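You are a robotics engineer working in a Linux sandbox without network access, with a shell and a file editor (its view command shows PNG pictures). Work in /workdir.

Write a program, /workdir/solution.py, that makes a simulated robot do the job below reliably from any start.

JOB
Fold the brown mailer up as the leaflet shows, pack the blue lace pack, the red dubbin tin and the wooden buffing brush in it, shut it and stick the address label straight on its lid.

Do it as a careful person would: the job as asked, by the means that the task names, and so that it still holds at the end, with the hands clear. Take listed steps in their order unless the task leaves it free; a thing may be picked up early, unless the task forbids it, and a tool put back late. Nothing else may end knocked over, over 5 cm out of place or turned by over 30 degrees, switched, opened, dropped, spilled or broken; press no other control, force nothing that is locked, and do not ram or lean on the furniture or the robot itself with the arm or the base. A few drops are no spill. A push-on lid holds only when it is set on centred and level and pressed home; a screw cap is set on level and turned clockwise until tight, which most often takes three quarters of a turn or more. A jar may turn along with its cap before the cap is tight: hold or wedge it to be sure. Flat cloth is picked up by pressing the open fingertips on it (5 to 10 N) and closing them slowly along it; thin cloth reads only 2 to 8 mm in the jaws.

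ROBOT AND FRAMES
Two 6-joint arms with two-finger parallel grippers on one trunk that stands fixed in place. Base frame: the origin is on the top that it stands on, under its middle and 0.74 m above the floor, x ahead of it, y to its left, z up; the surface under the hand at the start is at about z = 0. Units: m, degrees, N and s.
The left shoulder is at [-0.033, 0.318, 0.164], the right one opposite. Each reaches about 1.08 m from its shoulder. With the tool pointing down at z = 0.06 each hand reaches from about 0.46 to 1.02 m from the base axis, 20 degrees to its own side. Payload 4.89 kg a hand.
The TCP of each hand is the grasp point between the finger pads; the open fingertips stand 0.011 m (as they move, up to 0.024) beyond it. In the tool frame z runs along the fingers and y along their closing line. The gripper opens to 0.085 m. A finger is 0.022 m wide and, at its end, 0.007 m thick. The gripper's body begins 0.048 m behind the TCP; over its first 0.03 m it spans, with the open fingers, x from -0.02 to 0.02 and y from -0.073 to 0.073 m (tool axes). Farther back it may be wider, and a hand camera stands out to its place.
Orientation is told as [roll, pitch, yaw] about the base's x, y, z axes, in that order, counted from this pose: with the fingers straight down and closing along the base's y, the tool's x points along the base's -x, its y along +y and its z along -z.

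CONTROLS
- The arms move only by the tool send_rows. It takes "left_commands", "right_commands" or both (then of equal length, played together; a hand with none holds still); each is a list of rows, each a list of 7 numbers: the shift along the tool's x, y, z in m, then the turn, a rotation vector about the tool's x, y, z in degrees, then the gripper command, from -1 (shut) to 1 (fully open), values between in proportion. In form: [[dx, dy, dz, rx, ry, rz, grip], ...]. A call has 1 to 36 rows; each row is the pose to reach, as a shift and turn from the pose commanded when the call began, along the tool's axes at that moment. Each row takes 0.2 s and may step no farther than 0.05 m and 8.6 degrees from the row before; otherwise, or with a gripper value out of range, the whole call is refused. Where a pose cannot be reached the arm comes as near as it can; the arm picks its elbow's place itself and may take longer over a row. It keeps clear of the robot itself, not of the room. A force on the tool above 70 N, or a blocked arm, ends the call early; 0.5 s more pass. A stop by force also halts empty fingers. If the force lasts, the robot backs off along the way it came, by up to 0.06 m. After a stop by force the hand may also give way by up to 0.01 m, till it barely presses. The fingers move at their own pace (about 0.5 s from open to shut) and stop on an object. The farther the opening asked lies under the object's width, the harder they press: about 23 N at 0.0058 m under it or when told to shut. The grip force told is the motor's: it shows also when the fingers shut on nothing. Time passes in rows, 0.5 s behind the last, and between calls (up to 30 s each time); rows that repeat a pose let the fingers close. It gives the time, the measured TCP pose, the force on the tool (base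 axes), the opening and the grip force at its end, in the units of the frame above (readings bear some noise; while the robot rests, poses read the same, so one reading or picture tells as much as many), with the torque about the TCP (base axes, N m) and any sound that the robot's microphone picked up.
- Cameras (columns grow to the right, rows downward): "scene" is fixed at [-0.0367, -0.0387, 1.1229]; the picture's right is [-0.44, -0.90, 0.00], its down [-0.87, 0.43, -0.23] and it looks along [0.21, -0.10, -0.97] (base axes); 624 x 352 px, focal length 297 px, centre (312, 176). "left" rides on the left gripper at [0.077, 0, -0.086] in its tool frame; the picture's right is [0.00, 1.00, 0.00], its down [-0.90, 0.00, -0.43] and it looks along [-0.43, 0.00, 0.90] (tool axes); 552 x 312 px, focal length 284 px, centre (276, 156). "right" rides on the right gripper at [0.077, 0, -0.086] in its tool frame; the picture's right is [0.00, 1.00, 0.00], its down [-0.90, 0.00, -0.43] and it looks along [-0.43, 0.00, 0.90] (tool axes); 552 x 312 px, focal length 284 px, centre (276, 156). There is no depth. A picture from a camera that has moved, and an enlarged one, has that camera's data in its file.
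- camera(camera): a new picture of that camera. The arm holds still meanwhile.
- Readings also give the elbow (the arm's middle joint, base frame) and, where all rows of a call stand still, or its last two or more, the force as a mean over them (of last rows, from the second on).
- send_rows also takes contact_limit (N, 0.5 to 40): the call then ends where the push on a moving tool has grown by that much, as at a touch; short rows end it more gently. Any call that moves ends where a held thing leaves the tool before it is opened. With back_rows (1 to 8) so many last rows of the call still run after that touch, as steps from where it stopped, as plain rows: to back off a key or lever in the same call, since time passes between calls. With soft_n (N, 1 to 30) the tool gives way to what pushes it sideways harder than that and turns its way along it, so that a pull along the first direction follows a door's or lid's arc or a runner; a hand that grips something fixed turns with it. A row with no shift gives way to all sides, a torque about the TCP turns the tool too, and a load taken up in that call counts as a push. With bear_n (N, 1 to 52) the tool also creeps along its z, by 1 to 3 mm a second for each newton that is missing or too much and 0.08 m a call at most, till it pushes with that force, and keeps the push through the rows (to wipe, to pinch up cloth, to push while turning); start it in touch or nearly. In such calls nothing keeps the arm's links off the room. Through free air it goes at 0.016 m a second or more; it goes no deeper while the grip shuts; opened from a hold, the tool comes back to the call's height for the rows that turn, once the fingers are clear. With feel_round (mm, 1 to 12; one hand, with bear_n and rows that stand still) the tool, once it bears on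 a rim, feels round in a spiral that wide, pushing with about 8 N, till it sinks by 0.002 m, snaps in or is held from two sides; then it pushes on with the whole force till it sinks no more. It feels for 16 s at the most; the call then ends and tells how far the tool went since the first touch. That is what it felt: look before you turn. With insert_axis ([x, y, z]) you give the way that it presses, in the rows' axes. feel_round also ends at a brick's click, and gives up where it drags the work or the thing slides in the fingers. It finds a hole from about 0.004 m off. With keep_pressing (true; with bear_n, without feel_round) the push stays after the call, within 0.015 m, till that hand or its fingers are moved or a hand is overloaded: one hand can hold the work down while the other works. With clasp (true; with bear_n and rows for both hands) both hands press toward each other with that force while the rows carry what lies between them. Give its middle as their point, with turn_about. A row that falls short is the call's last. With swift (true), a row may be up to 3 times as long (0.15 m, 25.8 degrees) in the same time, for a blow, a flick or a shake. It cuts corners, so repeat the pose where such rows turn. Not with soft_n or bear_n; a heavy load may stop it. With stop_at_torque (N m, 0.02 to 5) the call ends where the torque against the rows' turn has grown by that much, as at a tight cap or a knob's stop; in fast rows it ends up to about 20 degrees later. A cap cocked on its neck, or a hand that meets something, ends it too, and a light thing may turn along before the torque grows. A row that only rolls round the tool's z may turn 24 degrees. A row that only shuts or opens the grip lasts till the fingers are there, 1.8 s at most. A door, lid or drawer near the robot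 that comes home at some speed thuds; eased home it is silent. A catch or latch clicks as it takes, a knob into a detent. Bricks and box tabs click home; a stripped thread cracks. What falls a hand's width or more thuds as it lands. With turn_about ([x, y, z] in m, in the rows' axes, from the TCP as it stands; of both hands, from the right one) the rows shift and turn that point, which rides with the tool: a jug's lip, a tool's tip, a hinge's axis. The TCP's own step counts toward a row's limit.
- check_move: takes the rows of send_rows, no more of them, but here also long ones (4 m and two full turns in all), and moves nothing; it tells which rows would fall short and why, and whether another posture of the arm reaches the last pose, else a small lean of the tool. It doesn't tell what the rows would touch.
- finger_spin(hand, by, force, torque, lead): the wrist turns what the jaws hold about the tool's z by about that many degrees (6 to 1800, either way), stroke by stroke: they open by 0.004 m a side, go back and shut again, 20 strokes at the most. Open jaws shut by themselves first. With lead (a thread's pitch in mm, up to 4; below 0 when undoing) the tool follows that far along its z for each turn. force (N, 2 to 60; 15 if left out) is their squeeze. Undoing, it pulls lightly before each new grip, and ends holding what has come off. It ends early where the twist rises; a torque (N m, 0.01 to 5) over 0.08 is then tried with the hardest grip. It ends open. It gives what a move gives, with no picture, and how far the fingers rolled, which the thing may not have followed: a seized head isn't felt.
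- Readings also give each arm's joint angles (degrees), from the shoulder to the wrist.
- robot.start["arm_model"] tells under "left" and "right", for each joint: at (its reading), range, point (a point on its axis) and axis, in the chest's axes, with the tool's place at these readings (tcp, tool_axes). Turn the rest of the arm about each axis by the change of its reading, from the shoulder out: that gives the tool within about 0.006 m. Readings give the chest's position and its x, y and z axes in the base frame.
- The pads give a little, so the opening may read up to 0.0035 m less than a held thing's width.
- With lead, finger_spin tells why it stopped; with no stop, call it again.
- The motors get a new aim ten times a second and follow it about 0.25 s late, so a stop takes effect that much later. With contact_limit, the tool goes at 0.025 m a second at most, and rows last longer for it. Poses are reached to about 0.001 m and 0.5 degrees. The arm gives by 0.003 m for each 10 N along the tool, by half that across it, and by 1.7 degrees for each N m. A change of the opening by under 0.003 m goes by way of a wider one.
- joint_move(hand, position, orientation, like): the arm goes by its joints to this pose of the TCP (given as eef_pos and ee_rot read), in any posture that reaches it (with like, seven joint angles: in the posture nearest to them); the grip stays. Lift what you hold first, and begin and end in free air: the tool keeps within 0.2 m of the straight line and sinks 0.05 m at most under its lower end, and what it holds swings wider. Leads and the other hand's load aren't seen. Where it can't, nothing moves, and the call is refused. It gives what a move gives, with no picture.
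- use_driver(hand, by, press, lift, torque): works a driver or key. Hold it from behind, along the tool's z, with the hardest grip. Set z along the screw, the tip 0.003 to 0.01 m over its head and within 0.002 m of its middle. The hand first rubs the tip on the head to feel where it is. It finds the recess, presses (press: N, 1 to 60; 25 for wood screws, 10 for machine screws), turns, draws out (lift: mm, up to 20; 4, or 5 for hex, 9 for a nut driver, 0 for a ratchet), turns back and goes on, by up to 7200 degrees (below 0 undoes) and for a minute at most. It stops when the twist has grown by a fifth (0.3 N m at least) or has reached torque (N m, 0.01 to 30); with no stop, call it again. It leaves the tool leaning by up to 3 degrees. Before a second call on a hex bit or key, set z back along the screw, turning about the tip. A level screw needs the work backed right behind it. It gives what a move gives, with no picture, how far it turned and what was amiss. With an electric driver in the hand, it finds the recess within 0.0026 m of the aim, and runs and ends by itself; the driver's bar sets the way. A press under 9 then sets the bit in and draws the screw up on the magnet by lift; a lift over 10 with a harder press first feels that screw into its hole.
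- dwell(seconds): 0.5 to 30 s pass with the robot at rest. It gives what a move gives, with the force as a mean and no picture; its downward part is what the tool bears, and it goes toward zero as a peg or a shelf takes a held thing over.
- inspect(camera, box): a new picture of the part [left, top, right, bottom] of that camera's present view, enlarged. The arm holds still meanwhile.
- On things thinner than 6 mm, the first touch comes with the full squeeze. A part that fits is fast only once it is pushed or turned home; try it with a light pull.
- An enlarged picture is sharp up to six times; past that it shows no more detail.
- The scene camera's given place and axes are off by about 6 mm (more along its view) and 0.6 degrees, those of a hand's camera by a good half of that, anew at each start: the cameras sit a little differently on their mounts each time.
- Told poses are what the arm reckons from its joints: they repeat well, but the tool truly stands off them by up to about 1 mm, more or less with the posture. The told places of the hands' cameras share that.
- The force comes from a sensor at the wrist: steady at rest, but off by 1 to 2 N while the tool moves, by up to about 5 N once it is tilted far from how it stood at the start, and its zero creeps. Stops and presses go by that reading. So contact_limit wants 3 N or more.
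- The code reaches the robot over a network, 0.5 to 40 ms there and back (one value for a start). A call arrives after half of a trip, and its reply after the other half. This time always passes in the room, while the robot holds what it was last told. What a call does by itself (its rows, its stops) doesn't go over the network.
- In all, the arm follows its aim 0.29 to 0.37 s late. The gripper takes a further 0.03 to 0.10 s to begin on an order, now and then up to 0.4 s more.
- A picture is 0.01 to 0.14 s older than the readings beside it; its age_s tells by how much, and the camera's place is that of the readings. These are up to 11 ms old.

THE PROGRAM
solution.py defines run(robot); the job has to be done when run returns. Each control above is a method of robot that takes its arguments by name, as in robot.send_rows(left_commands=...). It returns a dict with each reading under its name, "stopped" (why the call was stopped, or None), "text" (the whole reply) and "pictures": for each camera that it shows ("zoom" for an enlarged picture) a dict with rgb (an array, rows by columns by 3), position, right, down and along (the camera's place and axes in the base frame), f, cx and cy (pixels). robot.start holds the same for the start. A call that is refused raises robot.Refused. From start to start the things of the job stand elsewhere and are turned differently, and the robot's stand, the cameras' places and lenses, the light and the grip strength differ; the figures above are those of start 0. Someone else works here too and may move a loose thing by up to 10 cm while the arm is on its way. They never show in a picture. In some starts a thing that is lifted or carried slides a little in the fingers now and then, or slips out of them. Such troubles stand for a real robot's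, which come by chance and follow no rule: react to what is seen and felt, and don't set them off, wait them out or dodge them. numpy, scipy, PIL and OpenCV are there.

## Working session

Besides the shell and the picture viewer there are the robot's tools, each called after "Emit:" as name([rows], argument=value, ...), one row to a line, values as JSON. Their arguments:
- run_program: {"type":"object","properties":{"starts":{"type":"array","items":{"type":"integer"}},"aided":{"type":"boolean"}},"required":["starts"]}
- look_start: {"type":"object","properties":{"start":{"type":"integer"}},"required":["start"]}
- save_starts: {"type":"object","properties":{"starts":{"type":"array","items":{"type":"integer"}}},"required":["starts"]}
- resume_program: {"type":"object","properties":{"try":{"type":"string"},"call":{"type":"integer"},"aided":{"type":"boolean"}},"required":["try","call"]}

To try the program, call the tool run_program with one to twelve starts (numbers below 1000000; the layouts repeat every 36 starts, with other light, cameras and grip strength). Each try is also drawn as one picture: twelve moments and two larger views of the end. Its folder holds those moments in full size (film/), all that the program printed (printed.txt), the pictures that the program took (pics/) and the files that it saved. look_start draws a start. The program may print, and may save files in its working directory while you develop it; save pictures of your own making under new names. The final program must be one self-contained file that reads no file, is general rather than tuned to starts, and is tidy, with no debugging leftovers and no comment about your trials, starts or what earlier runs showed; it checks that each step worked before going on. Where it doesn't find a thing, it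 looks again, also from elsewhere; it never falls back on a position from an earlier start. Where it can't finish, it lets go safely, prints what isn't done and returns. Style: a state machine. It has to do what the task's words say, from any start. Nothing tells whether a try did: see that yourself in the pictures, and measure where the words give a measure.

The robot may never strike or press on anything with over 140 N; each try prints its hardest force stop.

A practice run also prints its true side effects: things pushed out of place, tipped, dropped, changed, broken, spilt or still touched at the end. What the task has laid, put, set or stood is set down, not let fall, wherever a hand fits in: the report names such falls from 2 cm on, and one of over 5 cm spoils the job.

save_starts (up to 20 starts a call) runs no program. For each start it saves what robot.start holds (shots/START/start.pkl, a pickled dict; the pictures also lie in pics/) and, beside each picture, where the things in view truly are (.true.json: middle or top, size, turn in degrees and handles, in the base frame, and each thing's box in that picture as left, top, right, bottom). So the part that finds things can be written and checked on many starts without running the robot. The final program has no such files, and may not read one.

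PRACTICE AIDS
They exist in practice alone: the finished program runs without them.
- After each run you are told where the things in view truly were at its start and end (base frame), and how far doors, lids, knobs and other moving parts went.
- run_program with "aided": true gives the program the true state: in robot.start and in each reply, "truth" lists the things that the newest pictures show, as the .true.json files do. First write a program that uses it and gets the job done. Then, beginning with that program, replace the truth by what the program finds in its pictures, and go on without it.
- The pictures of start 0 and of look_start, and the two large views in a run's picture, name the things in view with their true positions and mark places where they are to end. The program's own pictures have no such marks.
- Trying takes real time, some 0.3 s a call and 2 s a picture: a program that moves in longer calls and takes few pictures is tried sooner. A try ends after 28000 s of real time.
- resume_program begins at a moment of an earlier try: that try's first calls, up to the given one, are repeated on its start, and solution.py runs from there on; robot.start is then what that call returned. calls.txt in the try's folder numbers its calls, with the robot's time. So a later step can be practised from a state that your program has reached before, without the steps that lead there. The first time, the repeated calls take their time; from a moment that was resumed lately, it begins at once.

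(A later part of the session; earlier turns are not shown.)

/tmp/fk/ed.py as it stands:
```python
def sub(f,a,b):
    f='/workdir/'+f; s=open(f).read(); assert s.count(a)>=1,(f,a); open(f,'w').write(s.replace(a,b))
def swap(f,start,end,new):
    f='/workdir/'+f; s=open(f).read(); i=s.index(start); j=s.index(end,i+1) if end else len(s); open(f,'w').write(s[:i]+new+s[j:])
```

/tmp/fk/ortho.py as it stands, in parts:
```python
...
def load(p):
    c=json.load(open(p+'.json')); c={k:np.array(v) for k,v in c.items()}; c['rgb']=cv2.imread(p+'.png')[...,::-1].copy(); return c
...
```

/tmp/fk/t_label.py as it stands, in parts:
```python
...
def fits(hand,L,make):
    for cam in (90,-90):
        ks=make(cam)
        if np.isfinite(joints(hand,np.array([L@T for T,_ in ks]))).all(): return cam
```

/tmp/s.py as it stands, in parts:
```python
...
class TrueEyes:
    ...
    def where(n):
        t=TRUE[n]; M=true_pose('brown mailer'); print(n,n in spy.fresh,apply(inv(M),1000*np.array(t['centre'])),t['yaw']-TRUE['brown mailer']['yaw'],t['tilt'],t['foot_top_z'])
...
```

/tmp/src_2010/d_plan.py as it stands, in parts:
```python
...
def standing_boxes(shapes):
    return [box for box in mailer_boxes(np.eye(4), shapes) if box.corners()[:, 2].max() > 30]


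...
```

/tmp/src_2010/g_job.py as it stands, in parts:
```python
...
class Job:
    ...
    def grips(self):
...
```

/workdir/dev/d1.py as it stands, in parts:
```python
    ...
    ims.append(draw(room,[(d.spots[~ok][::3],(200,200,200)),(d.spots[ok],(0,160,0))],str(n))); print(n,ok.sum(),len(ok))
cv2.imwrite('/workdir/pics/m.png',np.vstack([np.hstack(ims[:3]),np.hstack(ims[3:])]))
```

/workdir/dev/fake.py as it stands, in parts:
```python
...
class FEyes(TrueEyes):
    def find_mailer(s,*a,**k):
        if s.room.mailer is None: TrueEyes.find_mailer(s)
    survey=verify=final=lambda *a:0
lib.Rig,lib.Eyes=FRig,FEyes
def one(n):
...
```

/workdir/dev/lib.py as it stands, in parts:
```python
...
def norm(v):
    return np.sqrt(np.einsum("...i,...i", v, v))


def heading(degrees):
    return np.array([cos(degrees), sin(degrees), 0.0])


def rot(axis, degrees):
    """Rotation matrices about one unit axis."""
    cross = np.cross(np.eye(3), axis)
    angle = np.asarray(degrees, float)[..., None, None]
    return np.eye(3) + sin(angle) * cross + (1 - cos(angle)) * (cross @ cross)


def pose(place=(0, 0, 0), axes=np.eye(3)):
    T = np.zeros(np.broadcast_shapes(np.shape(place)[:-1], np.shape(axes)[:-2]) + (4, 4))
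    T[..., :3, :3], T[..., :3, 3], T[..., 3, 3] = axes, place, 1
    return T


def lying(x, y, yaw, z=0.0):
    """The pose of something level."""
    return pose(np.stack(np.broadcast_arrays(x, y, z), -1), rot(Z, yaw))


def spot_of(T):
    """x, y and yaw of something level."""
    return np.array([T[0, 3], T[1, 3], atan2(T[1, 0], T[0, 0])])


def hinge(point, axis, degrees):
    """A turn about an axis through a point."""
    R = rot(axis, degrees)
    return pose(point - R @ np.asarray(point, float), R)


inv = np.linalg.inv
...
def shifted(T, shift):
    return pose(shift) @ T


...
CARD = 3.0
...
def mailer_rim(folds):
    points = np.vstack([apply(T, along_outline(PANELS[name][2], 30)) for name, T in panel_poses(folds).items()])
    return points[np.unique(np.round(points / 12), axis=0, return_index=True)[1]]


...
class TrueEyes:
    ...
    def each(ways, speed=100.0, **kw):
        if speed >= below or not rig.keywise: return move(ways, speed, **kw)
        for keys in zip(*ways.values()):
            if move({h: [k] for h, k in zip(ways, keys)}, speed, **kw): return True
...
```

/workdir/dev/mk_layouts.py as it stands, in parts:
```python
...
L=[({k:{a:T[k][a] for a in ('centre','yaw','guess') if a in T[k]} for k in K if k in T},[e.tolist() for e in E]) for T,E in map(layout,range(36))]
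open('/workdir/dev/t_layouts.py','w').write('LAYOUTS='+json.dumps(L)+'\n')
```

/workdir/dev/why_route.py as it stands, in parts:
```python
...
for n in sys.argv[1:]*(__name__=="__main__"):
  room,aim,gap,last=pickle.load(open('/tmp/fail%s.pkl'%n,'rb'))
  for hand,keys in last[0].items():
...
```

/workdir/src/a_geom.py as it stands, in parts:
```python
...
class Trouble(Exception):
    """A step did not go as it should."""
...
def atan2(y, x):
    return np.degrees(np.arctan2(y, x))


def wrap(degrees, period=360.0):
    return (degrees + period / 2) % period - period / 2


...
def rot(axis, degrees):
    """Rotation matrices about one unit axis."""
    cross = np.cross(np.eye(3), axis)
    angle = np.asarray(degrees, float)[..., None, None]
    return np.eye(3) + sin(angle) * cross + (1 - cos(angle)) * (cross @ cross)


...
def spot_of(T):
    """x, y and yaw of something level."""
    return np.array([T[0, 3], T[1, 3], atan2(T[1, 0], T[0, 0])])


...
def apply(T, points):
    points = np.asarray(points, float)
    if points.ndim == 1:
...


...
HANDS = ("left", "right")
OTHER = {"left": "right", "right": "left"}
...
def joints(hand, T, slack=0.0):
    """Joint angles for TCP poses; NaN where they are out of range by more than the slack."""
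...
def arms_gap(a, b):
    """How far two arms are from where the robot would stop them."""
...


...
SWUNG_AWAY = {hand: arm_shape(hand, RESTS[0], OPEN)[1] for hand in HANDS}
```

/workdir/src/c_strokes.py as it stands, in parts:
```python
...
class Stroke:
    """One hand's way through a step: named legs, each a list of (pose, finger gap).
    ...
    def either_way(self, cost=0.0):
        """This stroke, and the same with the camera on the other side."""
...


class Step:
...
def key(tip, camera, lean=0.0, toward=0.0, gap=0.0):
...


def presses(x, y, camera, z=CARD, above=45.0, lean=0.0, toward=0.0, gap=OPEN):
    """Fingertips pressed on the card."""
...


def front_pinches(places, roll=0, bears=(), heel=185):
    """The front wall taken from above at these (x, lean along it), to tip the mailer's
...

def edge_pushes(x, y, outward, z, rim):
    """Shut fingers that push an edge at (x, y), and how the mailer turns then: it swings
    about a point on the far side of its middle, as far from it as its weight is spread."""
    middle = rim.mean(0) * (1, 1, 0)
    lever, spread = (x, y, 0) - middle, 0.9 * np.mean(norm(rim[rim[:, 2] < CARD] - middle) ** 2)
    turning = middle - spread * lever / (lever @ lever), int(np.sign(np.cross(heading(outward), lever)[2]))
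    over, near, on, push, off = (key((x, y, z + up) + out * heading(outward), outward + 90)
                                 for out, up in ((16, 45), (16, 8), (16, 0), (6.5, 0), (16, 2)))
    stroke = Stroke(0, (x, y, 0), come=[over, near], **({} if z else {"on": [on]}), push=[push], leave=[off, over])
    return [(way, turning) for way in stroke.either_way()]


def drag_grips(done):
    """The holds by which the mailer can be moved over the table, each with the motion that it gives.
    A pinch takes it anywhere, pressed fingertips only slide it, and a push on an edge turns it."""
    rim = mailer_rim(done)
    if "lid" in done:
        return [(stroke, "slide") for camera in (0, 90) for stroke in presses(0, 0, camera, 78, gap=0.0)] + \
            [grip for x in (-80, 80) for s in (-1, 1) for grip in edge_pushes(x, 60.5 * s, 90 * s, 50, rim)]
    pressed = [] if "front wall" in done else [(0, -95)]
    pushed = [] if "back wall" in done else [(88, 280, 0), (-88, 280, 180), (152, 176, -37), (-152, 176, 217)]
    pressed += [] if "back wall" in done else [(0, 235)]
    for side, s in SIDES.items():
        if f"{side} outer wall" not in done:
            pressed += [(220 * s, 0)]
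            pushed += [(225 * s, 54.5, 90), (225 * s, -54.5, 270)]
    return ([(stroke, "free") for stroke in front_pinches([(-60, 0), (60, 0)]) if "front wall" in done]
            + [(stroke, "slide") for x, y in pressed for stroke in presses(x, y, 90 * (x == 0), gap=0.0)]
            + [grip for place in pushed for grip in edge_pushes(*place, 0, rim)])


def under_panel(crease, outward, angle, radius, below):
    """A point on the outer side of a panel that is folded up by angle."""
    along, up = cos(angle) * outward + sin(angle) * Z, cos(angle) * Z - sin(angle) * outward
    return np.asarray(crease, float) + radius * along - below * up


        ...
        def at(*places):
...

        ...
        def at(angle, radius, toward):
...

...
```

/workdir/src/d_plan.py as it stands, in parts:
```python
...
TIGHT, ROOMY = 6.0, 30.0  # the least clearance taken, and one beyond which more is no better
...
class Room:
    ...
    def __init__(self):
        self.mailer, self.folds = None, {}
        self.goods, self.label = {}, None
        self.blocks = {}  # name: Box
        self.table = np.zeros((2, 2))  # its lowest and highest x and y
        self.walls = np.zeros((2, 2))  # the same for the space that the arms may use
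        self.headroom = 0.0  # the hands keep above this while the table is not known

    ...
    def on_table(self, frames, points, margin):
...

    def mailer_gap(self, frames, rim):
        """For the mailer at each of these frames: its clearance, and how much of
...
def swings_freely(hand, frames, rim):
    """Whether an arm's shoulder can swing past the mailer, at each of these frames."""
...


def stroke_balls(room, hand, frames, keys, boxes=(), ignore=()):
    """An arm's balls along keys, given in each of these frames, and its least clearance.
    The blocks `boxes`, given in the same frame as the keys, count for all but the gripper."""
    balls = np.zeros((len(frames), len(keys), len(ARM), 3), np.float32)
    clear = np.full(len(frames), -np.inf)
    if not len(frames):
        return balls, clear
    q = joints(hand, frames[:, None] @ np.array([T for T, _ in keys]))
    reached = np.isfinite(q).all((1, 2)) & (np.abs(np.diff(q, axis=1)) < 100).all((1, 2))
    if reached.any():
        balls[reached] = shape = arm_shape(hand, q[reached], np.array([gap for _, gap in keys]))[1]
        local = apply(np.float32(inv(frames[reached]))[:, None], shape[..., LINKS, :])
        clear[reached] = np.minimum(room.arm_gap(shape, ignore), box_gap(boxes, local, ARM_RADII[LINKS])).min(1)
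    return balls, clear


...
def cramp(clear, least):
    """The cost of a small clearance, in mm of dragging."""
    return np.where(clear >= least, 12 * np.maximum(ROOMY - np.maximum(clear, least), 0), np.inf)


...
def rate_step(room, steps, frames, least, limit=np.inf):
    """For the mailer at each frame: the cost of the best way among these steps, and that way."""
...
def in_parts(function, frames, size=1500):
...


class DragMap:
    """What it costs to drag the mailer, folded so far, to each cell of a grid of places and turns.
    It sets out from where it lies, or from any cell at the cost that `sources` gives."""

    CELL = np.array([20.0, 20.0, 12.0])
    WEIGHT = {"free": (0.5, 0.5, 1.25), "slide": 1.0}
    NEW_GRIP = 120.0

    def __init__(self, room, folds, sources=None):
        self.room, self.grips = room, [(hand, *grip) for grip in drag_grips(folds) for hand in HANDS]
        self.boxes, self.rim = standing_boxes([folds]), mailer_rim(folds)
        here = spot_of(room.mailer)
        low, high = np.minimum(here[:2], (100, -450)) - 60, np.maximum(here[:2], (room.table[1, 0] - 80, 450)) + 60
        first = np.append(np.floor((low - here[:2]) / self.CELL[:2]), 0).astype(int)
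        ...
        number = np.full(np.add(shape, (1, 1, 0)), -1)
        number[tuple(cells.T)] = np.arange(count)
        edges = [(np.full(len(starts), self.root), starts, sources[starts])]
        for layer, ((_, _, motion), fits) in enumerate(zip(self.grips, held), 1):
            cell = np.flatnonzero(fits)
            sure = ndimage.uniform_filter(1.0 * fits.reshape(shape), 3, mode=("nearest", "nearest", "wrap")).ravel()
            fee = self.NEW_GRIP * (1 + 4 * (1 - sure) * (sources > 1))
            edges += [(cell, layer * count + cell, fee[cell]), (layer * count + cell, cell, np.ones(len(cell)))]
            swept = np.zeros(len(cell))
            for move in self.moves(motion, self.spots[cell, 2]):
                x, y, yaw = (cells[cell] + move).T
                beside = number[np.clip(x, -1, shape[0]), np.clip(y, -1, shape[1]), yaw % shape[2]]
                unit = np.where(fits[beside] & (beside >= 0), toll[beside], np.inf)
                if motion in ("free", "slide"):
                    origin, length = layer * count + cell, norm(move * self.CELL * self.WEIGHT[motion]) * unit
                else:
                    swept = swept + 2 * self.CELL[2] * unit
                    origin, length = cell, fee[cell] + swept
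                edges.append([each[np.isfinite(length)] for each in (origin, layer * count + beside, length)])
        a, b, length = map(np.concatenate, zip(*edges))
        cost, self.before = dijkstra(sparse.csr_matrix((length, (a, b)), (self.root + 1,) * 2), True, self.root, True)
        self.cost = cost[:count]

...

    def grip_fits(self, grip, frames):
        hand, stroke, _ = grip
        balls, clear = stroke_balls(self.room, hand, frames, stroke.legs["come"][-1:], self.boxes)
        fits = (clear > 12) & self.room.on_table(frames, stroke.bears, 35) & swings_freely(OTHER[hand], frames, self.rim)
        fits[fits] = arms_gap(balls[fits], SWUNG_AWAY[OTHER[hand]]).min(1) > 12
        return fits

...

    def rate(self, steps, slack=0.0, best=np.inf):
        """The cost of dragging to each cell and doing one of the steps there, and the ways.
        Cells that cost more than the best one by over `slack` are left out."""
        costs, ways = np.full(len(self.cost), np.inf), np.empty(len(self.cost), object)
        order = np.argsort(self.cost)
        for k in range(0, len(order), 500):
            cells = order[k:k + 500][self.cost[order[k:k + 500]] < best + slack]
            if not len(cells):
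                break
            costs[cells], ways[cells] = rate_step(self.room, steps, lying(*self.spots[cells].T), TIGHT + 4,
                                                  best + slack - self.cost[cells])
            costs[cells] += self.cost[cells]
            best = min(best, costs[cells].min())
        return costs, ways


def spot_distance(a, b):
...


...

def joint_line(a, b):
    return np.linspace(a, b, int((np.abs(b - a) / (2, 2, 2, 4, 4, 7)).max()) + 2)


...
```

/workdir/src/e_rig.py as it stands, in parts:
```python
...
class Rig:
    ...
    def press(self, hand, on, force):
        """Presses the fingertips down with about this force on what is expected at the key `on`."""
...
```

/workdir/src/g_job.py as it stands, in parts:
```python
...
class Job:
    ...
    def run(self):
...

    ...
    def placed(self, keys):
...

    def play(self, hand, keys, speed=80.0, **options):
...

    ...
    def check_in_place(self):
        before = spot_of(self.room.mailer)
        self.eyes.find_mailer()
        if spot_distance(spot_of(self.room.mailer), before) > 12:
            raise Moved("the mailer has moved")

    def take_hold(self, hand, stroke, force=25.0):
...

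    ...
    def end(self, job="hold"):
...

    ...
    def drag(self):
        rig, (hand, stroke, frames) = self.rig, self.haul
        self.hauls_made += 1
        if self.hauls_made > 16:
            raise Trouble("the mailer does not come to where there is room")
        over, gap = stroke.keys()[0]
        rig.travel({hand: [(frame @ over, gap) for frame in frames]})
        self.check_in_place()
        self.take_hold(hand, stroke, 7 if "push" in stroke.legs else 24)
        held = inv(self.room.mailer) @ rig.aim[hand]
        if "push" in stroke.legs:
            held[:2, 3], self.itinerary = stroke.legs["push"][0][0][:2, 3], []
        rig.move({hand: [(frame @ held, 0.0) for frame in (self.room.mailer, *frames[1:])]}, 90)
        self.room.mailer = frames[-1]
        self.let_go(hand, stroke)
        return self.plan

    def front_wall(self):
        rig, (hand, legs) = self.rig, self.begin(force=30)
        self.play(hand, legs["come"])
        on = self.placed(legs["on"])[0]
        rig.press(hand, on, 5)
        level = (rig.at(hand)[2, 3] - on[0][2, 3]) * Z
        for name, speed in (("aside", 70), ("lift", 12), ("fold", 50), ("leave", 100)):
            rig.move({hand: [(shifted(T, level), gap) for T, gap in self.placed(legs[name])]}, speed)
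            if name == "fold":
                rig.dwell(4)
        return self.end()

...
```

Emit:
run_program(starts=[9], aided=true)

```text
start 9: the program ran to its end; ended at 109 s after 64 calls; force stops 2, the hardest at 70 N; side effects: none; picture: runs/080_start9/film.png
truly, at the start (base frame, m): brown mailer middle [0.118, 0.269, 0.002], turned -2.0 degrees; blue lace pack middle [0.144, 0.687, 0.018], turned -61.0 degrees; brown mailer inside top [0.118, 0.273, 0.003], turned -2.0 degrees; red dubbin tin middle [0.223, 0.731, 0.018], turned -65.0 degrees; wooden buffing brush middle [0.296, 0.784, 0.019], turned -54.0 degrees; address label middle [0.167, -0.042, 0.075], turned 96.0 degrees; goods board middle [0.22, 0.736, 0.005], turned -57.0 degrees; brown mailer right front ear middle [0.24, 0.169, 0.002], turned to -0.0 degrees (shut 90.0, open 0.0); brown mailer right inner wall middle [0.342, 0.261, 0.002], turned to 0.0 degrees (shut 90.0, open 0.0); brown mailer right wall top middle [0.301, 0.262, 0.002], turned to 0.0 degrees (shut 90.0, open 0.0); label feeder middle [0.13, -0.046, 0.038], turned 96.0 degrees; brown mailer right outer wall middle [0.259, 0.264, 0.002], turned to -0.0 degrees (shut 90.0, open 0.0)
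truly, at the end (base frame, m): brown mailer middle [0.15, 0.273, 0.002], turned -7.0 degrees; blue lace pack middle [0.144, 0.687, 0.018], turned -61.0 degrees; brown mailer inside top [0.15, 0.276, 0.003], turned -7.0 degrees; red dubbin tin middle [0.223, 0.731, 0.018], turned -65.0 degrees; wooden buffing brush middle [0.296, 0.784, 0.019], turned -54.0 degrees; address label middle [0.167, -0.042, 0.075], turned 96.0 degrees; brown mailer front wall middle [0.139, 0.176, 0.002], turned to 0.0 degrees (shut 90.0, open 0.0); brown mailer left front ear middle [0.013, 0.192, 0.002], turned to 0.3 degrees (shut 90.0, open 0.0); brown mailer right front ear middle [0.264, 0.162, 0.002], turned to 0.2 degrees (shut 90.0, open 0.0); brown mailer left outer wall middle [0.009, 0.289, 0.002], turned to 0.0 degrees (shut 90.0, open 0.0); brown mailer right outer wall middle [0.291, 0.256, 0.002], turned to 0.0 degrees (shut 90.0, open 0.0); brown mailer back wall middle [0.161, 0.37, 0.002], turned to -0.0 degrees (shut 90.0, open 0.0); brown mailer left wall top middle [-0.033, 0.294, 0.002], turned to 0.0 degrees (shut 90.0, open 0.0); label feeder middle [0.13, -0.046, 0.038], turned 96.0 degrees; brown mailer right wall top middle [0.333, 0.251, 0.002], turned to -0.1 degrees (shut 90.0, open 0.0); brown mailer right back ear middle [0.287, 0.353, 0.002], turned to 0.1 degrees (shut 90.0, open 0.0)
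truly, parts that move: brown mailer right front ear turns from 90 (shut) to 0 (open) degrees: -0 at the start, -0 to 0.2 on the way, 0.2 at the end; brown mailer right inner wall turns from 90 (shut) to 0 (open) degrees: 0 at the start, -0.3 to 0.5 on the way, 0.1 at the end; brown mailer right wall top turns from 90 (shut) to 0 (open) degrees: 0 at the start, -0.5 to 0 on the way, -0.1 at the end; brown mailer right outer wall turns from 90 (shut) to 0 (open) degrees: -0 at the start, -0 to 0.1 on the way, 0 at the end; brown mailer right back ear turns from 90 (shut) to 0 (open) degrees: 0 at the start, 0 to 0.1 on the way, 0.1 at the end; brown mailer right lid wing turns from 90 (shut) to 0 (open) degrees: 0 at the start, 0 to 0 on the way, 0 at the end; brown mailer back wall turns from 90 (shut) to 0 (open) degrees: -0 at the start, -0 to -0 on the way, -0 at the end; brown mailer front wall turns from 90 (shut) to 0 (open) degrees: 0 at the start, 0 to 0.1 on the way, 0 at the end
9. -0.] card [-0. 21.] 2.0 F [-2. -4. 10.] tilt [ 0. -0. -0.] g0
  resync [0.4 0.1 0. ]
left 220 0 0 6 0 aim z -1.8 at z 0.0 [-3.5  0.1  7.1]
   (40, 0) tip [40.  1. -0.] card [10.  4.] 1.0 F [-4.  1. 10.] tilt [-0.  0. -0.] g0
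   (0, -30) tip [  1. -29.   0.] card [  1. -24.] -3.0 F [-1.  3.  7.] tilt [-0. -0. -0.] g0
   (-40, 0) tip [-38.  -1.  -0.] card [-10.  -3.] -1.0 F [2. 0. 6.] tilt [-0. -0. -0.] g0
   (0, 30) tip [-2. 29.  0.] card [ 1. 19.] 2.0 F [-2. -3.  7.] tilt [ 0. -0. -0.] g0
  resync [-0.5 -0.5 -0.5]
left 220 0 90 10 0 aim z -3.0 at z 0.0 [-2.6  1.3  8.9]
the arm stopped: stopped in row 3 (left hand): the force on the tool passed its limit at 70 N (the readings are from after the stop); the commanded pose is now the measured one
right 220 0 0 10 0 aim z -3.0 at z 0.0 [-1.  -2.2  7.7]
   (40, 0) tip [39. -0. -0.] card [27.  1.] 1.0 F [-3. -0.  7.] tilt [ 0. -0.  0.] g0
   (0, -30) tip [  1. -29.   0.] card [  2. -21.] -2.0 F [0. 3. 6.] tilt [0. 0. 0.] g0
   (-40, 0) tip [-38.  -1.   0.] card [-25.  -4.] -2.0 F [4. 0. 7.] tilt [0. 0. 0.] g0
   (0, 30) tip [-2. 30. -0.] card [ 0. 25.] 3.0 F [ 0. -4.  8.] tilt [-0.  0.  0.] g0
  resync [-0.7  0.2  0.3]
right 220 0 0 10 1 aim z 0.0 at z -0.2 [-2.3 -3.2 10.7]
 []
   (40, 0) tip [39.  0.  0.] card [30.  1.] 1.0 F [-4. -0.  9.] tilt [ 0. -0. -0.] g0
   (0, -30) tip [  2. -28.  -0.] card [  2. -27.] -3.0 F [-1.  4.  9.] tilt [0. 0. 0.] g0
   (-40, 0) tip [-38.  -2.   0.] card [-29.   0.] -1.0 F [ 4.  0. 10.] tilt [0. 0. 0.] g0
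   (0, 30) tip [-2. 29. -0.] card [-0. 23.] 2.0 F [ 0. -4. 10.] tilt [-0. -0.  0.] g0
  resync [ 0.2 -0.4 -4.4]
right 220 0 0 5 1 aim z 0.0 at z 0.1 [-1.1 -1.6  5.1]
 []
   (40, 0) tip [39.  0. -0.] card [26. -0.] 1.0 F [-3. -0.  5.] tilt [-0. -0. -0.] g0
   (0, -30) tip [  1. -29.  -0.] card [  1. -25.] -3.0 F [0. 2. 4.] tilt [ 0. -0. -0.] g0
   (-40, 0) tip [-39.  -1.   0.] card [-25.   1.] -1.0 F [3. 0. 5.] tilt [ 0.  0. -0.] g0
   (0, 30) tip [-1. 29.  0.] card [-0. 19.] 2.0 F [ 1. -2.  3.] tilt [-0.  0. -0.] g0
  resync [-0.5  0.2 -1.2]
right 0 -95 90 10 0 aim z -4.3 at z -0.2 [-0.7 -3.5 10.1]
   (40, 0) tip [39.  1.  0.] card [25.  2.] 2.0 F [-4. -0.  9.] tilt [ 0.  0. -0.] g0
   (0, -30) tip [  1. -29.   0.] card [  1. -16.] 0.0 F [-0.  3. 10.] tilt [ 0.  0. -0.] g0
   (-40, 0) tip [-38.  -1.  -0.] card [-21.   0.] -2.0 F [ 5. -0. 10.] tilt [-0.  0. -0.] g0
   (0, 30) tip [-2. 30. -0.] card [-2. 20.] -1.0 F [ 0. -2. 10.] tilt [ 0.  0. -0.] g0
  resync [-0.3  0.2  0.5]
```

```bash
cd /workdir/dev
cat > /tmp/e.py <<'E'
import sys; sys.path.insert(0,'/workdir/dev')
from ed import *
swap('src/c_strokes.py','def edge_pushes','def under_panel','''def edge_pushes(x, y, outward, z, rim):
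    """Fingers that push an edge at (x, y), and the frames that the mailer goes through then.
    Open fingers push it straight on. Pushed off its middle by shut fingers, it swings about a
    point on the other side of its middle, the farther off the more its weight is spread."""
    middle, along = rim.mean(0) * (1, 1, 0), heading(outward + 90)
    lever, spread = ((x, y, 0) - middle) @ along, 0.87 * np.mean(norm(rim[rim[:, 2] < CARD] - middle) ** 2)
    if x * y:
        gap, motion = 0.0, hinge(middle - spread / lever * along, Z, 12 * np.sign(lever) * np.arange(7))
    else:
        gap, motion = 75.0, pose(np.outer(-20 * np.arange(9), heading(outward)))
    over, near, on, push, off = (key((x, y, z + up) + out * heading(outward), outward, gap=gap)
                                 for out, up in ((22, 45), (22, 8), (22, 0), (11, 0), (22, 3)))
    stroke = Stroke(0, (x, y, 0), come=[over, near], on=[on], push=[push], leave=[off, over])
    return [(way, motion) for way in stroke.either_way()]


def drag_grips(done):
    """The holds by which the mailer can be moved over the table, each with the motion that it gives.
    A pinch on the front wall takes it anywhere. Where there is none to pinch, it is pushed."""
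    if "lid" in done:
        edges = [(x, 60.5 * s, 90 * s, 50) for x in (-80, 0, 80) for s in (-1, 1)] + [(105, 0, 0, 50), (-105, 0, 180, 50)]
    elif "front wall" in done:
        return [(stroke, None) for stroke in front_pinches([(-60, 0), (60, 0)])]
    else:
        right = [(88, 280, 0), (152, 176, -37), (225, 54.5, 90), (225, -54.5, 270), (154, -95, 0), (115, -132, 270)]
        edges = [(0, -135.5, 270, 0), (0, 321, 90, 0)]
        edges += [(s * x, y, 90 - s * (90 - outward), 0) for x, y, outward in right for s in (1, -1)]
    return [grip for edge in edges for grip in edge_pushes(*edge, mailer_rim(done))]


''')
swap('src/d_plan.py','            swept = np.zeros(len(cell))','    def grip_fits','''            length = fee[cell]
            for move in self.moves(motion, self.spots[cell, 2]):
                x, y, yaw = (cells[cell] + move).T
                beside = number[np.clip(x, -1, shape[0]), np.clip(y, -1, shape[1]), yaw % shape[2]]
                unit = np.where(fits[beside] & (beside >= 0), toll[beside], np.inf)
                if motion is None:
                    origin, length = layer * count + cell, norm(move * self.CELL * self.WEIGHT) * unit
                else:
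                    origin, length = cell, length + 20 * unit
                edges.append([each[np.isfinite(length)] for each in (origin, layer * count + beside, length)])
        a, b, length = map(np.concatenate, zip(*edges))
        cost, self.before = dijkstra(sparse.csr_matrix((length, (a, b)), (self.root + 1,) * 2), True, self.root, True)
        self.cost = cost[:count]

    def moves(self, motion, yaws):
        """The steps to the cells that a push goes through, or to all neighbouring cells."""
        if motion is None:
            return [move for move in np.array(list(itertools.product((-1, 0, 1), repeat=3))) if move.any()]
        return [np.round((rot(Z, yaws) @ T[:3, 3] + spot_of(T) * Z) / self.CELL).astype(int) for T in motion[1:]]

''')
swap('src/d_plan.py','        if motion in ("free", "slide"):\n            spots[2','    def rate(self','''        if motion is None:
            spots[2:-1] = (spots[1:-2] + 2 * spots[2:-1] + spots[3:]) / 4
            return hand, stroke, lying(*spots[1:].T)
        frames = lying(*spots[0]) @ motion
        return hand, stroke, frames[:2 + np.argmin([spot_distance(spot_of(T), spots[1]) for T in frames[1:]])]

''')
sub('src/d_plan.py','WEIGHT = {"free": (0.5, 0.5, 1.25), "slide": 1.0}','WEIGHT = np.array([0.5, 0.5, 1.25])')
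swap('src/g_job.py','''        self.take_hold(hand, stroke, 7 if''','''        self.room.mailer = frames[-1]''','''        if "push" in stroke.legs:
            self.itinerary = []
            self.play(hand, stroke.legs["come"])
            on, held = self.placed(stroke.legs["on"])[0], stroke.legs["push"][0][0]
            level = 0.0 if self.room.folds else rig.feel(hand, on) + 1
            rig.move({hand: [(shifted(T, level * Z), gap) for T in (on[0], *(frames @ held))]}, 70)
        else:
            self.take_hold(hand, stroke)
            held = inv(self.room.mailer) @ rig.aim[hand]
            rig.move({hand: [(frame @ held, 0.0) for frame in frames[1:]]}, 90)
''')
sub('src/g_job.py','''        on = self.placed(legs["on"])[0]
        rig.press(hand, on, 5)
        level = (rig.at(hand)[2, 3] - on[0][2, 3]) * Z
''','''        level = rig.feel(hand, self.placed(legs["on"])[0]) * Z
''')
open('/workdir/src/e_rig.py','a').write('''
    def feel(self, hand, on):
        """How much higher than at the key `on` the fingertips meet what is under them."""
        self.press(hand, on, 5)
        return self.at(hand)[2, 3] - on[0][2, 3]
''')
E
python /tmp/e.py; ./build.sh; OMP_NUM_THREADS=1 timeout 500 python fake.py 9 19 & OMP_NUM_THREADS=1 python -c "
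import cProfile,pstats,fake
cProfile.run('print(fake.one(23))','/tmp/prof'); pstats.Stats('/tmp/prof').sort_stats('cumtime').print_stats(32)" | cut -c1-400; wait
```

```text
9: r@135,242,10 r@131,262,10 r@118,232,-2 r@131,262,10 r@118,232,-2 r@131,262,10 r@118,232,-2 r@131,262,10 r@118,232,-2 r@131,262,10 r@118,232,-2 r@131,262,10 r@118,232,-2 r@131,262,10 r@118,232,-2 r@131,262,10 r@118,232,-2 FAIL the mailer does not come to where there is room drag sim 174 cpu 310
19: FAIL there is no room for the hands plan/plan_step sim 0 cpu 16
23: r@30,-222,-87 r@28,-207,-75 l@43,-186,-63 r@51,-216,-87 r@49,-200,-75 r@43,-186,-63 r@51,-216,-87 r@49,-200,-75 r@43,-186,-63 r@51,-216,-87 r@49,-200,-75 r@43,-186,-63 r@51,-216,-87 r@49,-200,-75 r@43,-186,-63 r@51,-216,-87 r@49,-200,-75 FAIL the mailer does not come to where there is room drag sim 168 cpu 374
Wed Dec 23 23:48:25 2026    /tmp/prof

         87257371 function calls (87256885 primitive calls) in 374.106 seconds

   Ordered by: cumulative time
   List reduced from 542 to 32 due to restriction <32>

   ncalls  tottime  percall  cumtime  percall filename:lineno(function)
        1    0.000    0.000  374.106  374.106 {built-in method builtins.exec}
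        1    0.000    0.000  374.106  374.106 <string>:1(<module>)
        1    0.001    0.001  374.106  374.106 /workdir/dev/fake.py:24(one)
       17    0.041    0.002  373.169   21.951 /workdir/dev/lib.py:1464(plan)
   123/29    0.101    0.001  319.315   11.011 /workdir/dev/lib.py:1069(plan_ahead)
      131    5.372    0.041  236.557    1.806 /workdir/dev/lib.py:973(__init__)
     3387    0.127    0.000  216.082    0.064 /workdir/dev/lib.py:961(in_parts)
    48634    5.244    0.000  196.981    0.004 /workdir/dev/lib.py:807(stroke_balls)
      662    1.599    0.002  128.245    0.194 /workdir/dev/lib.py:863(rate_step)
      176    0.100    0.001  128.220    0.729 /workdir/dev/lib.py:1049(rate)
    13440    0.035    0.000  118.148    0.009 /workdir/dev/lib.py:990(<lambda>)
    13440    0.892    0.000  118.113    0.009 /workdir/dev/lib.py:1022(grip_fits)
    79692   94.467    0.001  114.002    0.001 /workdir/dev/lib.py:324(box_distance)
     7264   22.415    0.003  109.142    0.015 /workdir/dev/lib.py:787(mailer_gap)
     4805    0.037    0.000   97.805    0.020 /workdir/dev/lib.py:985(<lambda>)
    32582    2.302    0.000   70.002    0.002 /workdir/dev/lib.py:759(arm_gap)
   179831   41.217    0.000   58.931    0.000 /workdir/dev/lib.py:197(ball_gap)
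       17    0.011    0.001   53.065    3.121 /workdir/dev/lib.py:1087(plan_step)
    32757   21.653    0.001   49.212    0.002 /workdir/dev/lib.py:175(arm_shape)
     4627    0.285    0.000   42.989    0.009 /workdir/dev/lib.py:845(rate_work)
   382486   13.577    0.000   41.170    0.000 /workdir/dev/lib.py:60(rot)
    32582    0.214    0.000   37.427    0.001 /workdir/dev/lib.py:212(own_gap)
   130328    0.435    0.000   37.213    0.000 /workdir/dev/lib.py:214(<genexpr>)
    38186   11.522    0.000   32.935    0.001 /workdir/dev/lib.py:155(joints)
    32582    0.303    0.000   28.003    0.001 /workdir/dev/lib.py:339(box_gap)
   511743   25.210    0.000   27.112    0.000 /workdir/dev/lib.py:92(apply)
  1766532   24.787    0.000   24.787    0.000 {method 'reduce' of 'numpy.ufunc' objects}
    82085    0.268    0.000   22.420    0.000 /workdir/dev/lib.py:207(arms_gap)
   612183    0.487    0.000   11.793    0.000 {method 'sum' of 'numpy.ndarray' objects}
   697663   11.645    0.000   11.645    0.000 {built-in method numpy._core._multiarray_umath.c_einsum}
```

```bash
cd /workdir/dev; cat > /tmp/e.py <<'E'
import sys; sys.path.insert(0,'/workdir/dev')
from ed import *
swap('src/c_strokes.py','def edge_pushes','def under_panel','''def edge_pushes(x, y, outward, z, rim):
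    """Fingers that push an edge at (x, y), and the frames that the mailer goes through then.
    Open fingers push it straight on. Pushed off its middle by shut fingers, it swings about a
    point on the other side of its middle, the farther off the more its weight is spread."""
    middle, along = rim.mean(0) * (1, 1, 0), heading(outward + 90)
    lever, spread = ((x, y, 0) - middle) @ along, 0.87 * np.mean(norm(rim[rim[:, 2] < CARD] - middle) ** 2)
    if x * y:
        gap, motion = 0.0, hinge(middle - spread / lever * along, Z, 10 * np.sign(lever) * np.arange(8))
    else:
        gap, motion = 75.0, pose(np.outer(-20 * np.arange(8), heading(outward)))
    over, near, on, push, off = (key((x, y, z + up) + out * heading(outward), outward, gap=gap)
                                 for out, up in ((22, 45), (22, 8), (22, 0), (11, 0), (22, 3)))
    stroke = Stroke(0, (x, y, 0), come=[over, near], on=[on], push=[push], leave=[off, over])
    return [(way, motion[None]) for way in stroke.either_way()]


CREEP = 0.84  # the share of their way that the card follows pressed fingertips


def slides(x, y):
    """Fingertips that press on the card at (x, y) and draw it any way; it trails a little behind them."""
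    shifts = np.array([np.outer(18 * np.arange(8), heading(way)) for way in range(0, 360, 30)])
    turns = np.cross((x, y - 66, 0), shifts)[..., 2] / 3300
    return [(stroke, pose(shifts) @ hinge((x, y, 0), Z, turns)) for stroke in presses(x, y, 90 * (x == 0), gap=0.0)]


def shoves(folds):
    """The ways to move the flat blank or the shut box: (stroke, the motions that it can give)."""
    if folds:
        edges = [(x, 60.5 * s, 90 * s, 50) for x in (-80, 0, 80) for s in (-1, 1)] + [(105, 0, 0, 50), (-105, 0, 180, 50)]
        places = []
    else:
        right = [(88, 280, 0), (152, 176, -37), (225, 54.5, 90), (225, -54.5, 270), (154, -95, 0)]
        edges = [(0, -135.5, 270, 0), (0, 321, 90, 0)]
        edges += [(s * x, y, 90 - s * (90 - outward), 0) for x, y, outward in right for s in (1, -1)]
        places = [(0, 235), (0, -95), (220, 0), (-220, 0)]
    return ([shove for edge in edges for shove in edge_pushes(*edge, mailer_rim(folds))]
            + [shove for place in places for shove in slides(*place)])


''')
swap('src/d_plan.py','class DragMap','def joint_line','''CELL = np.array([20.0, 20.0, 12.0])  # of the grid of the mailer's places and turns
NEW_GRIP = 120.0


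def grip_fits(room, hand, stroke, frames, rim, boxes, berth=12):
    """Whether a hand can keep its hold on the mailer at each of these frames."""
    balls, clear = stroke_balls(room, hand, frames, stroke.legs["come"][-1:], boxes, slack=(12 - berth) / 2)
    fits = (clear > berth) & room.on_table(frames, stroke.bears, 25 + berth) & swings_freely(OTHER[hand], frames, rim)
    fits[fits] = arms_gap(balls[fits], SWUNG_AWAY[OTHER[hand]]).min(1) > berth
    return fits


def toll(gap, buried):
    """How many times a stretch of the mailer's way counts where it is tight."""
    return 1 + 6 * buried + np.clip(ROOMY - gap, 0, ROOMY) / 5


class DragMap:
    """The spots of a grid, and what it costs to drag the mailer there by its front wall.
    It sets out from any of the spots `sources`, each at its own cost."""

    def __init__(self, room, folds, sources, costs):
        self.grips = list(itertools.product(HANDS, front_pinches([(-60, 0), (60, 0)])))
        boxes, rim, here = standing_boxes([folds]), mailer_rim(folds), sources[costs.argmin()]
        low = np.minimum(sources[:, :2].min(0), (100, -450)) - 60
        high = np.maximum(sources[:, :2].max(0), (room.table[1, 0] - 80, 450)) + 60
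        first = np.append(np.floor((low - here[:2]) / CELL[:2]), 0).astype(int)
        shape = (*np.ceil((high - low) / CELL[:2]).astype(int) + 1, round(360 / CELL[2]))
        cells = np.indices(shape).reshape(3, -1).T
        self.spots, count = here + (cells + first) * CELL, len(cells)
        number = np.full(np.add(shape, (1, 1, 0)), -1)
        number[tuple(cells.T)] = np.arange(count)

        def numbers(places):
            return number[tuple((places.astype(int) % number.shape).T)]

        starts = numbers(np.round((sources - here) / CELL) - first)
        gap, buried = in_parts(lambda frames: np.array(room.mailer_gap(frames, rim)), lying(*self.spots.T))
        free = gap >= np.clip(gap[starts].min() - 1, 0, TIGHT + 4)
        free[starts] = True

        # Layer 0 of the graph is the mailer let go of. Each grip has a layer above it; then come the sources.
        self.first_source = (len(self.grips) + 1) * count
        entries = self.first_source + np.arange(len(starts))
        root = entries[-1] + 1
        edges = [(np.full(len(starts), root), entries, costs + 1), (entries, starts, np.ones(len(starts)))]
        for layer, grip in enumerate(self.grips, 1):
            fits = free.copy()
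            fits[free] = in_parts(lambda frames: grip_fits(room, *grip, frames, rim, boxes), lying(*self.spots[free].T))
            cell, fee = np.flatnonzero(fits), np.full(fits.sum(), NEW_GRIP / 2)
            edges += [(cell, layer * count + cell, fee), (layer * count + cell, cell, fee)]
            for move in filter(any, itertools.product((-1, 0, 1), repeat=3)):
                beside = numbers(cells[cell] + move)
                a, b = (each[fits[beside] & (beside >= 0)] for each in (cell, beside))
                length = norm(move * CELL * (0.5, 0.5, 1.25)) * toll(gap[b], buried[b])
                edges.append((layer * count + a, layer * count + b, length))
        a, b, length = map(np.concatenate, zip(*edges))
        cost, self.before = dijkstra(sparse.csr_matrix((length, (a, b)), (root + 1,) * 2), True, root, True)
        self.cost = cost[:count]

    def way_to(self, goal):
        """The source that a spot is reached from, and the first haul (hand, stroke, frames) or None."""
        nodes = [goal]
        while nodes[0] < self.first_source:
            nodes.insert(0, self.before[nodes[0]])
        layers, cells = np.divmod(nodes[2:], len(self.spots))
        haul = None
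        if layers.any():
            spots = self.spots[cells[:layers.argmin()]]
            spots[:, 2] = np.unwrap(spots[:, 2], period=360)
            spots[1:-1] = (spots[:-2] + 2 * spots[1:-1] + spots[2:]) / 4
            haul = *self.grips[layers[0] - 1], lying(*spots.T)
        return nodes[0] - self.first_source, haul


class ShoveTree:
    """The same for the flat blank and the shut box, which have no wall to take hold of:
    the spots that a few shoves in a row take them to. Later shoves are given more room."""

    def __init__(self, room, folds, sources, costs):
        self.room, self.boxes, self.rim = room, standing_boxes([folds]), mailer_rim(folds)
        self.spots, self.cost, self.ways = sources, costs, [(k, None) for k in range(len(costs))]
        options = list(itertools.product(HANDS, shoves(folds)))
        newest = np.argsort(costs)[:200]
        for berth in (12, 18, 20, 20, 20, 20, 20)[:3 if folds else None]:
            spots, costs, ways = [self.spots], [self.cost], list(self.ways)
            for hand, (stroke, motions) in options:
                for rows, frames, cost in self.outcomes(hand, stroke, motions, newest, berth):
                    spots.append(spot_of(frames[:, -1]))
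                    costs.append(cost)
                    ways += [(self.ways[row][0], self.ways[row][1] or (hand, stroke, way)) for row, way in zip(rows, frames)]
            spots, costs = np.vstack(spots), np.concatenate(costs)
            order = np.argsort(costs)
            kept = order[np.unique(np.round(spots[order] / CELL), axis=0, return_index=True)[1]]
            newest = np.flatnonzero(kept >= len(self.ways))
            newest = np.random.default_rng(0).permutation(newest)[:250]
            self.spots, self.cost, self.ways = spots[kept], costs[kept], [ways[k] for k in kept]

    def outcomes(self, hand, stroke, motions, rows, berth):
        """For each length of a shove: the rows that it can set out from, the mailer's frames and the costs."""
        sliding = "push" not in stroke.legs

        def fits(frames):
            reach = norm(apply(frames, stroke.bears[0])[:, :2] - SWUNG_AWAY[hand][0, :2])
            return grip_fits(self.room, hand, stroke, frames, self.rim, self.boxes, berth) & (reach > 430 * sliding)

        rows = rows[fits(lying(*self.spots[rows].T))]
        frames = (lying(*self.spots[rows].T)[:, None, None] @ motions).reshape(-1, *motions.shape[1:])
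        least = np.clip(self.room.mailer_gap(frames[:, 0], self.rim)[0] - 1, 0, berth)
        rows = np.repeat(rows, len(motions))
        cost = self.cost[rows] + NEW_GRIP * (1 + sliding / 2)
        for k in range(1, motions.shape[1]):
            gap, buried = self.room.mailer_gap(frames[:, k], self.rim)
            cost, alive = cost + 12 * toll(gap, buried), (gap >= least) & fits(frames[:, k])
            rows, frames, least, cost = rows[alive], frames[alive], least[alive], cost[alive]
            if not len(rows):
                return
            yield rows, frames[:, :k + 1], cost

    def way_to(self, goal):
        return self.ways[goal]


def hauls(room, folds, sources=None, costs=np.zeros(1)):
    kind = DragMap if "front wall" in folds and "lid" not in folds else ShoveTree
    return kind(room, folds, spot_of(room.mailer)[None] if sources is None else sources, costs)


def rate_spots(room, steps, spots, fares, slack=0.0, best=np.inf):
    """The cost of getting to each spot and doing one of the steps there, and the ways.
    Spots that cost more than the best one by over `slack` are left out."""
    costs, ways = np.full(len(fares), np.inf), np.empty(len(fares), object)
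    order = np.argsort(fares)
    for k in range(0, len(order), 500):
        rows = order[k:k + 500][fares[order[k:k + 500]] < best + slack]
        if not len(rows):
            break
        costs[rows], ways[rows] = rate_step(room, steps, lying(*spots[rows].T), room.tight + 4, best + slack - fares[rows])
        costs[rows] += fares[rows]
        best = min(best, costs[rows].min())
    return costs, ways


def spot_distance(a, b):
    return norm(wrap(a - b, np.array([1e9, 1e9, 360])) * (1, 1, 2.5))


def plan_ahead(room, next_steps, folds, slack, *sources):
    """Finds places for all the steps of a stage, so that none leads into a dead end.
    Returns the source set out from and a list of (a step's result, its spot), or None."""
    groups = [list(group) for _, group in itertools.groupby(next_steps(room, folds), lambda step: step.result)]
    if not groups:
        return sources[1].argmin(), []
    reach, options = hauls(room, folds, *sources), []
    for steps in groups:
        best = min((costs.min() for costs, _ in options), default=np.inf)
        options.append((rate_spots(room, steps, reach.spots, reach.cost, slack, best)[0], steps[0].result))
    for costs, result in sorted(options, key=lambda option: option[0].min()):
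        rows = np.flatnonzero(np.isfinite(costs))
        found = len(rows) and plan_ahead(room, next_steps, {**folds, **result}, slack, reach.spots[rows], costs[rows])
        if found:
            row = rows[found[0]]
            return reach.way_to(row)[0], [(result, reach.spots[row])] + found[1]
    return None


def plan_step(room, steps, content, aim=None):
    """Returns the next haul toward where one of the steps can be done, near the spot `aim`, or
    else the way to do it here. The mailer stays where it is if that costs under `content`."""
    def detour(spots):
        return 0 if aim is None else 10 * np.maximum(spot_distance(spots, aim) - 20, 0)

    (best,), (way,) = rate_step(room, steps, room.mailer[None], room.tight)
    best += detour(spot_of(room.mailer))
    if best >= content:
        reach = hauls(room, room.folds)
        costs = rate_spots(room, steps, reach.spots, reach.cost + detour(reach.spots), best=best)[0]
        if costs.min() < best - 10:
            return reach.way_to(costs.argmin())[1], None
    if way is None:
        raise Trouble("there is no room for the hands")
    return None, way


''')
sub('src/d_plan.py','def stroke_balls(room, hand, frames, keys, boxes=(), ignore=()):','def stroke_balls(room, hand, frames, keys, boxes=(), ignore=(), slack=0.0):')
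sub('src/d_plan.py','''    q = joints(hand, frames[:, None] @ np.array([T for T, _ in keys]))
    reached''','''    q = joints(hand, frames[:, None] @ np.array([T for T, _ in keys]), slack)
    reached''')
sub('src/d_plan.py','''        self.headroom = 0.0 ''','''        self.tight = TIGHT  # it grows where the robot won't go as near as that
        self.headroom = 0.0 ''')
sub('src/d_plan.py','''    return np.where(clear >= least, 12 * np.maximum(ROOMY - np.maximum(clear, least), 0), np.inf)''','''    return np.where(clear >= least, np.interp(clear, (0, 18, ROOMY), (600, 144, 0)), np.inf)''')
sub('src/a_geom.py','''    return np.array([T[0, 3], T[1, 3], atan2(T[1, 0], T[0, 0])])''','''    return np.stack([T[..., 0, 3], T[..., 1, 3], atan2(T[..., 1, 0], T[..., 0, 0])], -1)''')
sub('src/a_geom.py','''    cross = np.cross(np.eye(3), axis)
''','''    x, y, z = axis
    cross = np.array([(0, -z, y), (z, 0, -x), (-y, x, 0)], float)
''')
swap('src/g_job.py','''        if "push" in stroke.legs:
            self.itinerary''','''        self.room.mailer = frames[-1]''','''        if "push" in stroke.legs:
            self.play(hand, stroke.legs["come"])
            on, held = self.placed(stroke.legs["on"])[0], stroke.legs["push"][0][0]
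            level = 0.0 if self.room.folds else rig.feel(hand, on) + 1
            poses = [shifted(T, level * Z) for T in (on[0], *(frames @ held))]
        elif "on" in stroke.legs:
            self.take_hold(hand, stroke, 16)
            places = apply(frames, stroke.bears[0])
            poses = [shifted(rig.aim[hand], (places[-1] - places[0]) / CREEP)]
        else:
            self.take_hold(hand, stroke)
            poses = frames[1:] @ inv(self.room.mailer) @ rig.aim[hand]
        rig.move({hand: [(T, 0.0 if "shut" in stroke.legs else gap) for T in poses]}, 85)
''')
sub('src/g_job.py','''        self.eyes.find_mailer()
        if not self.itinerary:''','''        expected = spot_of(room.mailer)
        self.eyes.find_mailer()
        if not self.itinerary or spot_distance(spot_of(room.mailer), expected) > 25:''')
sub('dev/fake.py',"    survey=verify=final=lambda *a:0","    verify=final=lambda *a:0\n    survey=find_mailer")
E
python /tmp/e.py; ./build.sh; OMP_NUM_THREADS=1 timeout 570 python fake.py 9 19 23 10 6 4
```

```text
9: r_188,221,2 r_313,235,4 FRr36 r>273,115,-56 LIr24 BAl50 SIr245 l>313,135,-116 SIl245 PAl0 PAl0 PAl0 WIl0 r>333,155,-80 WIr0 SHl40 LAl123 SMl0 sim 455 cpu 54
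19: l_74,-269,-111 l@48,-274,-101 l@45,-236,-71 l_22,-168,-66 FRr331 r>262,-208,78 LIr257 FAIL there is no room for the hands plan/plan_step sim 125 cpu 30
23: l@68,-207,-77 l@49,-212,-77 l_39,-170,-74 FRr577 r>279,-190,82 LIr254 FAIL there is no room for the hands plan/plan_step sim 111 cpu 59
10: r@77,-210,-102 l_44,-218,-103 l@42,-179,-73 FRr582 r>322,-139,95 LIr205 r>322,-139,71 BAr152 FAIL there is no room for the hands plan/plan_step sim 166 cpu 84
6: l@157,-264,121 r@177,-304,111 l_229,-310,110 l@302,-341,80 l_284,-226,86 FRr101 r>344,-206,86 LIr189 BAr575 FAIL there is no room for the hands plan/plan_step sim 160 cpu 55
4: l_42,-168,-68 FRr400 r>282,-188,88 LIr291 FAIL there is no room for the hands plan/plan_step sim 99 cpu 33
```

```bash
cd /workdir/dev; cat > maps.py <<'E'
import sys,pickle
from lib import *
from PIL import Image
def draw(room,folds,steps,name):
    xs,ys=np.arange(100,640,15),np.arange(-500,520,15); tiles=[]
    boxes, rim = standing_boxes([folds]), mailer_rim(folds)
    reach=hauls(room,folds); ok=reach.spots[np.isfinite(reach.cost)]
    for yaw in range(-180,180,15):
        S=np.array([(x,y,yaw) for x in xs[::-1] for y in ys[::-1]],float); F=lying(*S.T)
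        free=room.mailer_gap(F,rim)[0]>10; im=np.zeros((len(S),3),np.uint8); im[free]=90
        fit=np.zeros(len(S),bool)
        for g in reach.grips: fit[free]|=grip_fits(room,*g[:2],F[free],rim,boxes)
        im[fit]=(0,0,255)
        o=ok[np.abs(wrap(ok[:,2]-yaw))<=6]
        if len(o): im[fit&(np.abs(S[:,None,:2]-o[:,:2]).max(-1).min(1)<=10)]=(0,200,255)
        good=np.zeros(len(S),bool); good[free]=np.isfinite(rate_step(room,steps,F[free],10)[0]); im[good,0]=255
        t=cv2.resize(im.reshape(len(xs),len(ys),3),None,fx=3,fy=3,interpolation=0); cv2.putText(t,str(yaw),(2,12),0,0.4,(255,255,0)); t[0]=t[:,0]=255; tiles.append(t)
    return np.vstack([np.hstack(tiles[k:k+6]) for k in range(0,24,6)])
ims=[]
for n in sys.argv[1:]:
    room=pickle.load(open('/tmp/fail%s.pkl'%n,'rb'))[0]; print(n,room.folds,room.table,room.walls,{k:spot_of(b.frame).round() for k,b in room.blocks.items()})
    stage = next(s for s in (folding_steps, packing_steps, closing_steps) if s(room, room.folds))
    ims.append(draw(room,room.folds,stage(room,room.folds),n))
Image.fromarray(np.vstack(ims)).save('/workdir/pics/m.png')
E
python maps.py 19 10
```

```text
19 {'front wall': 80, 'back wall': 40} [[-100. -920.]
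 [ 670.  900.]] [[-1250.  -945.]
 [  695.   925.]] {'feeder': array([102., 143., -69.]), 'label': array([ 64., 129., -69.]), 'leaflet': array([ 532., -256.,  -86.]), 'board': array([ 251., -601.,  -91.])}
10 {'front wall': 80, 'back wall': 81} [[-100. -920.]
 [ 670.  900.]] [[-1250.  -945.]
 [  695.   925.]] {'feeder': array([136., 155., -82.]), 'label': array([ 96., 149., -82.]), 'leaflet': array([ 576., -176.,  -96.]), 'board': array([ 327., -600.,  106.])}
```

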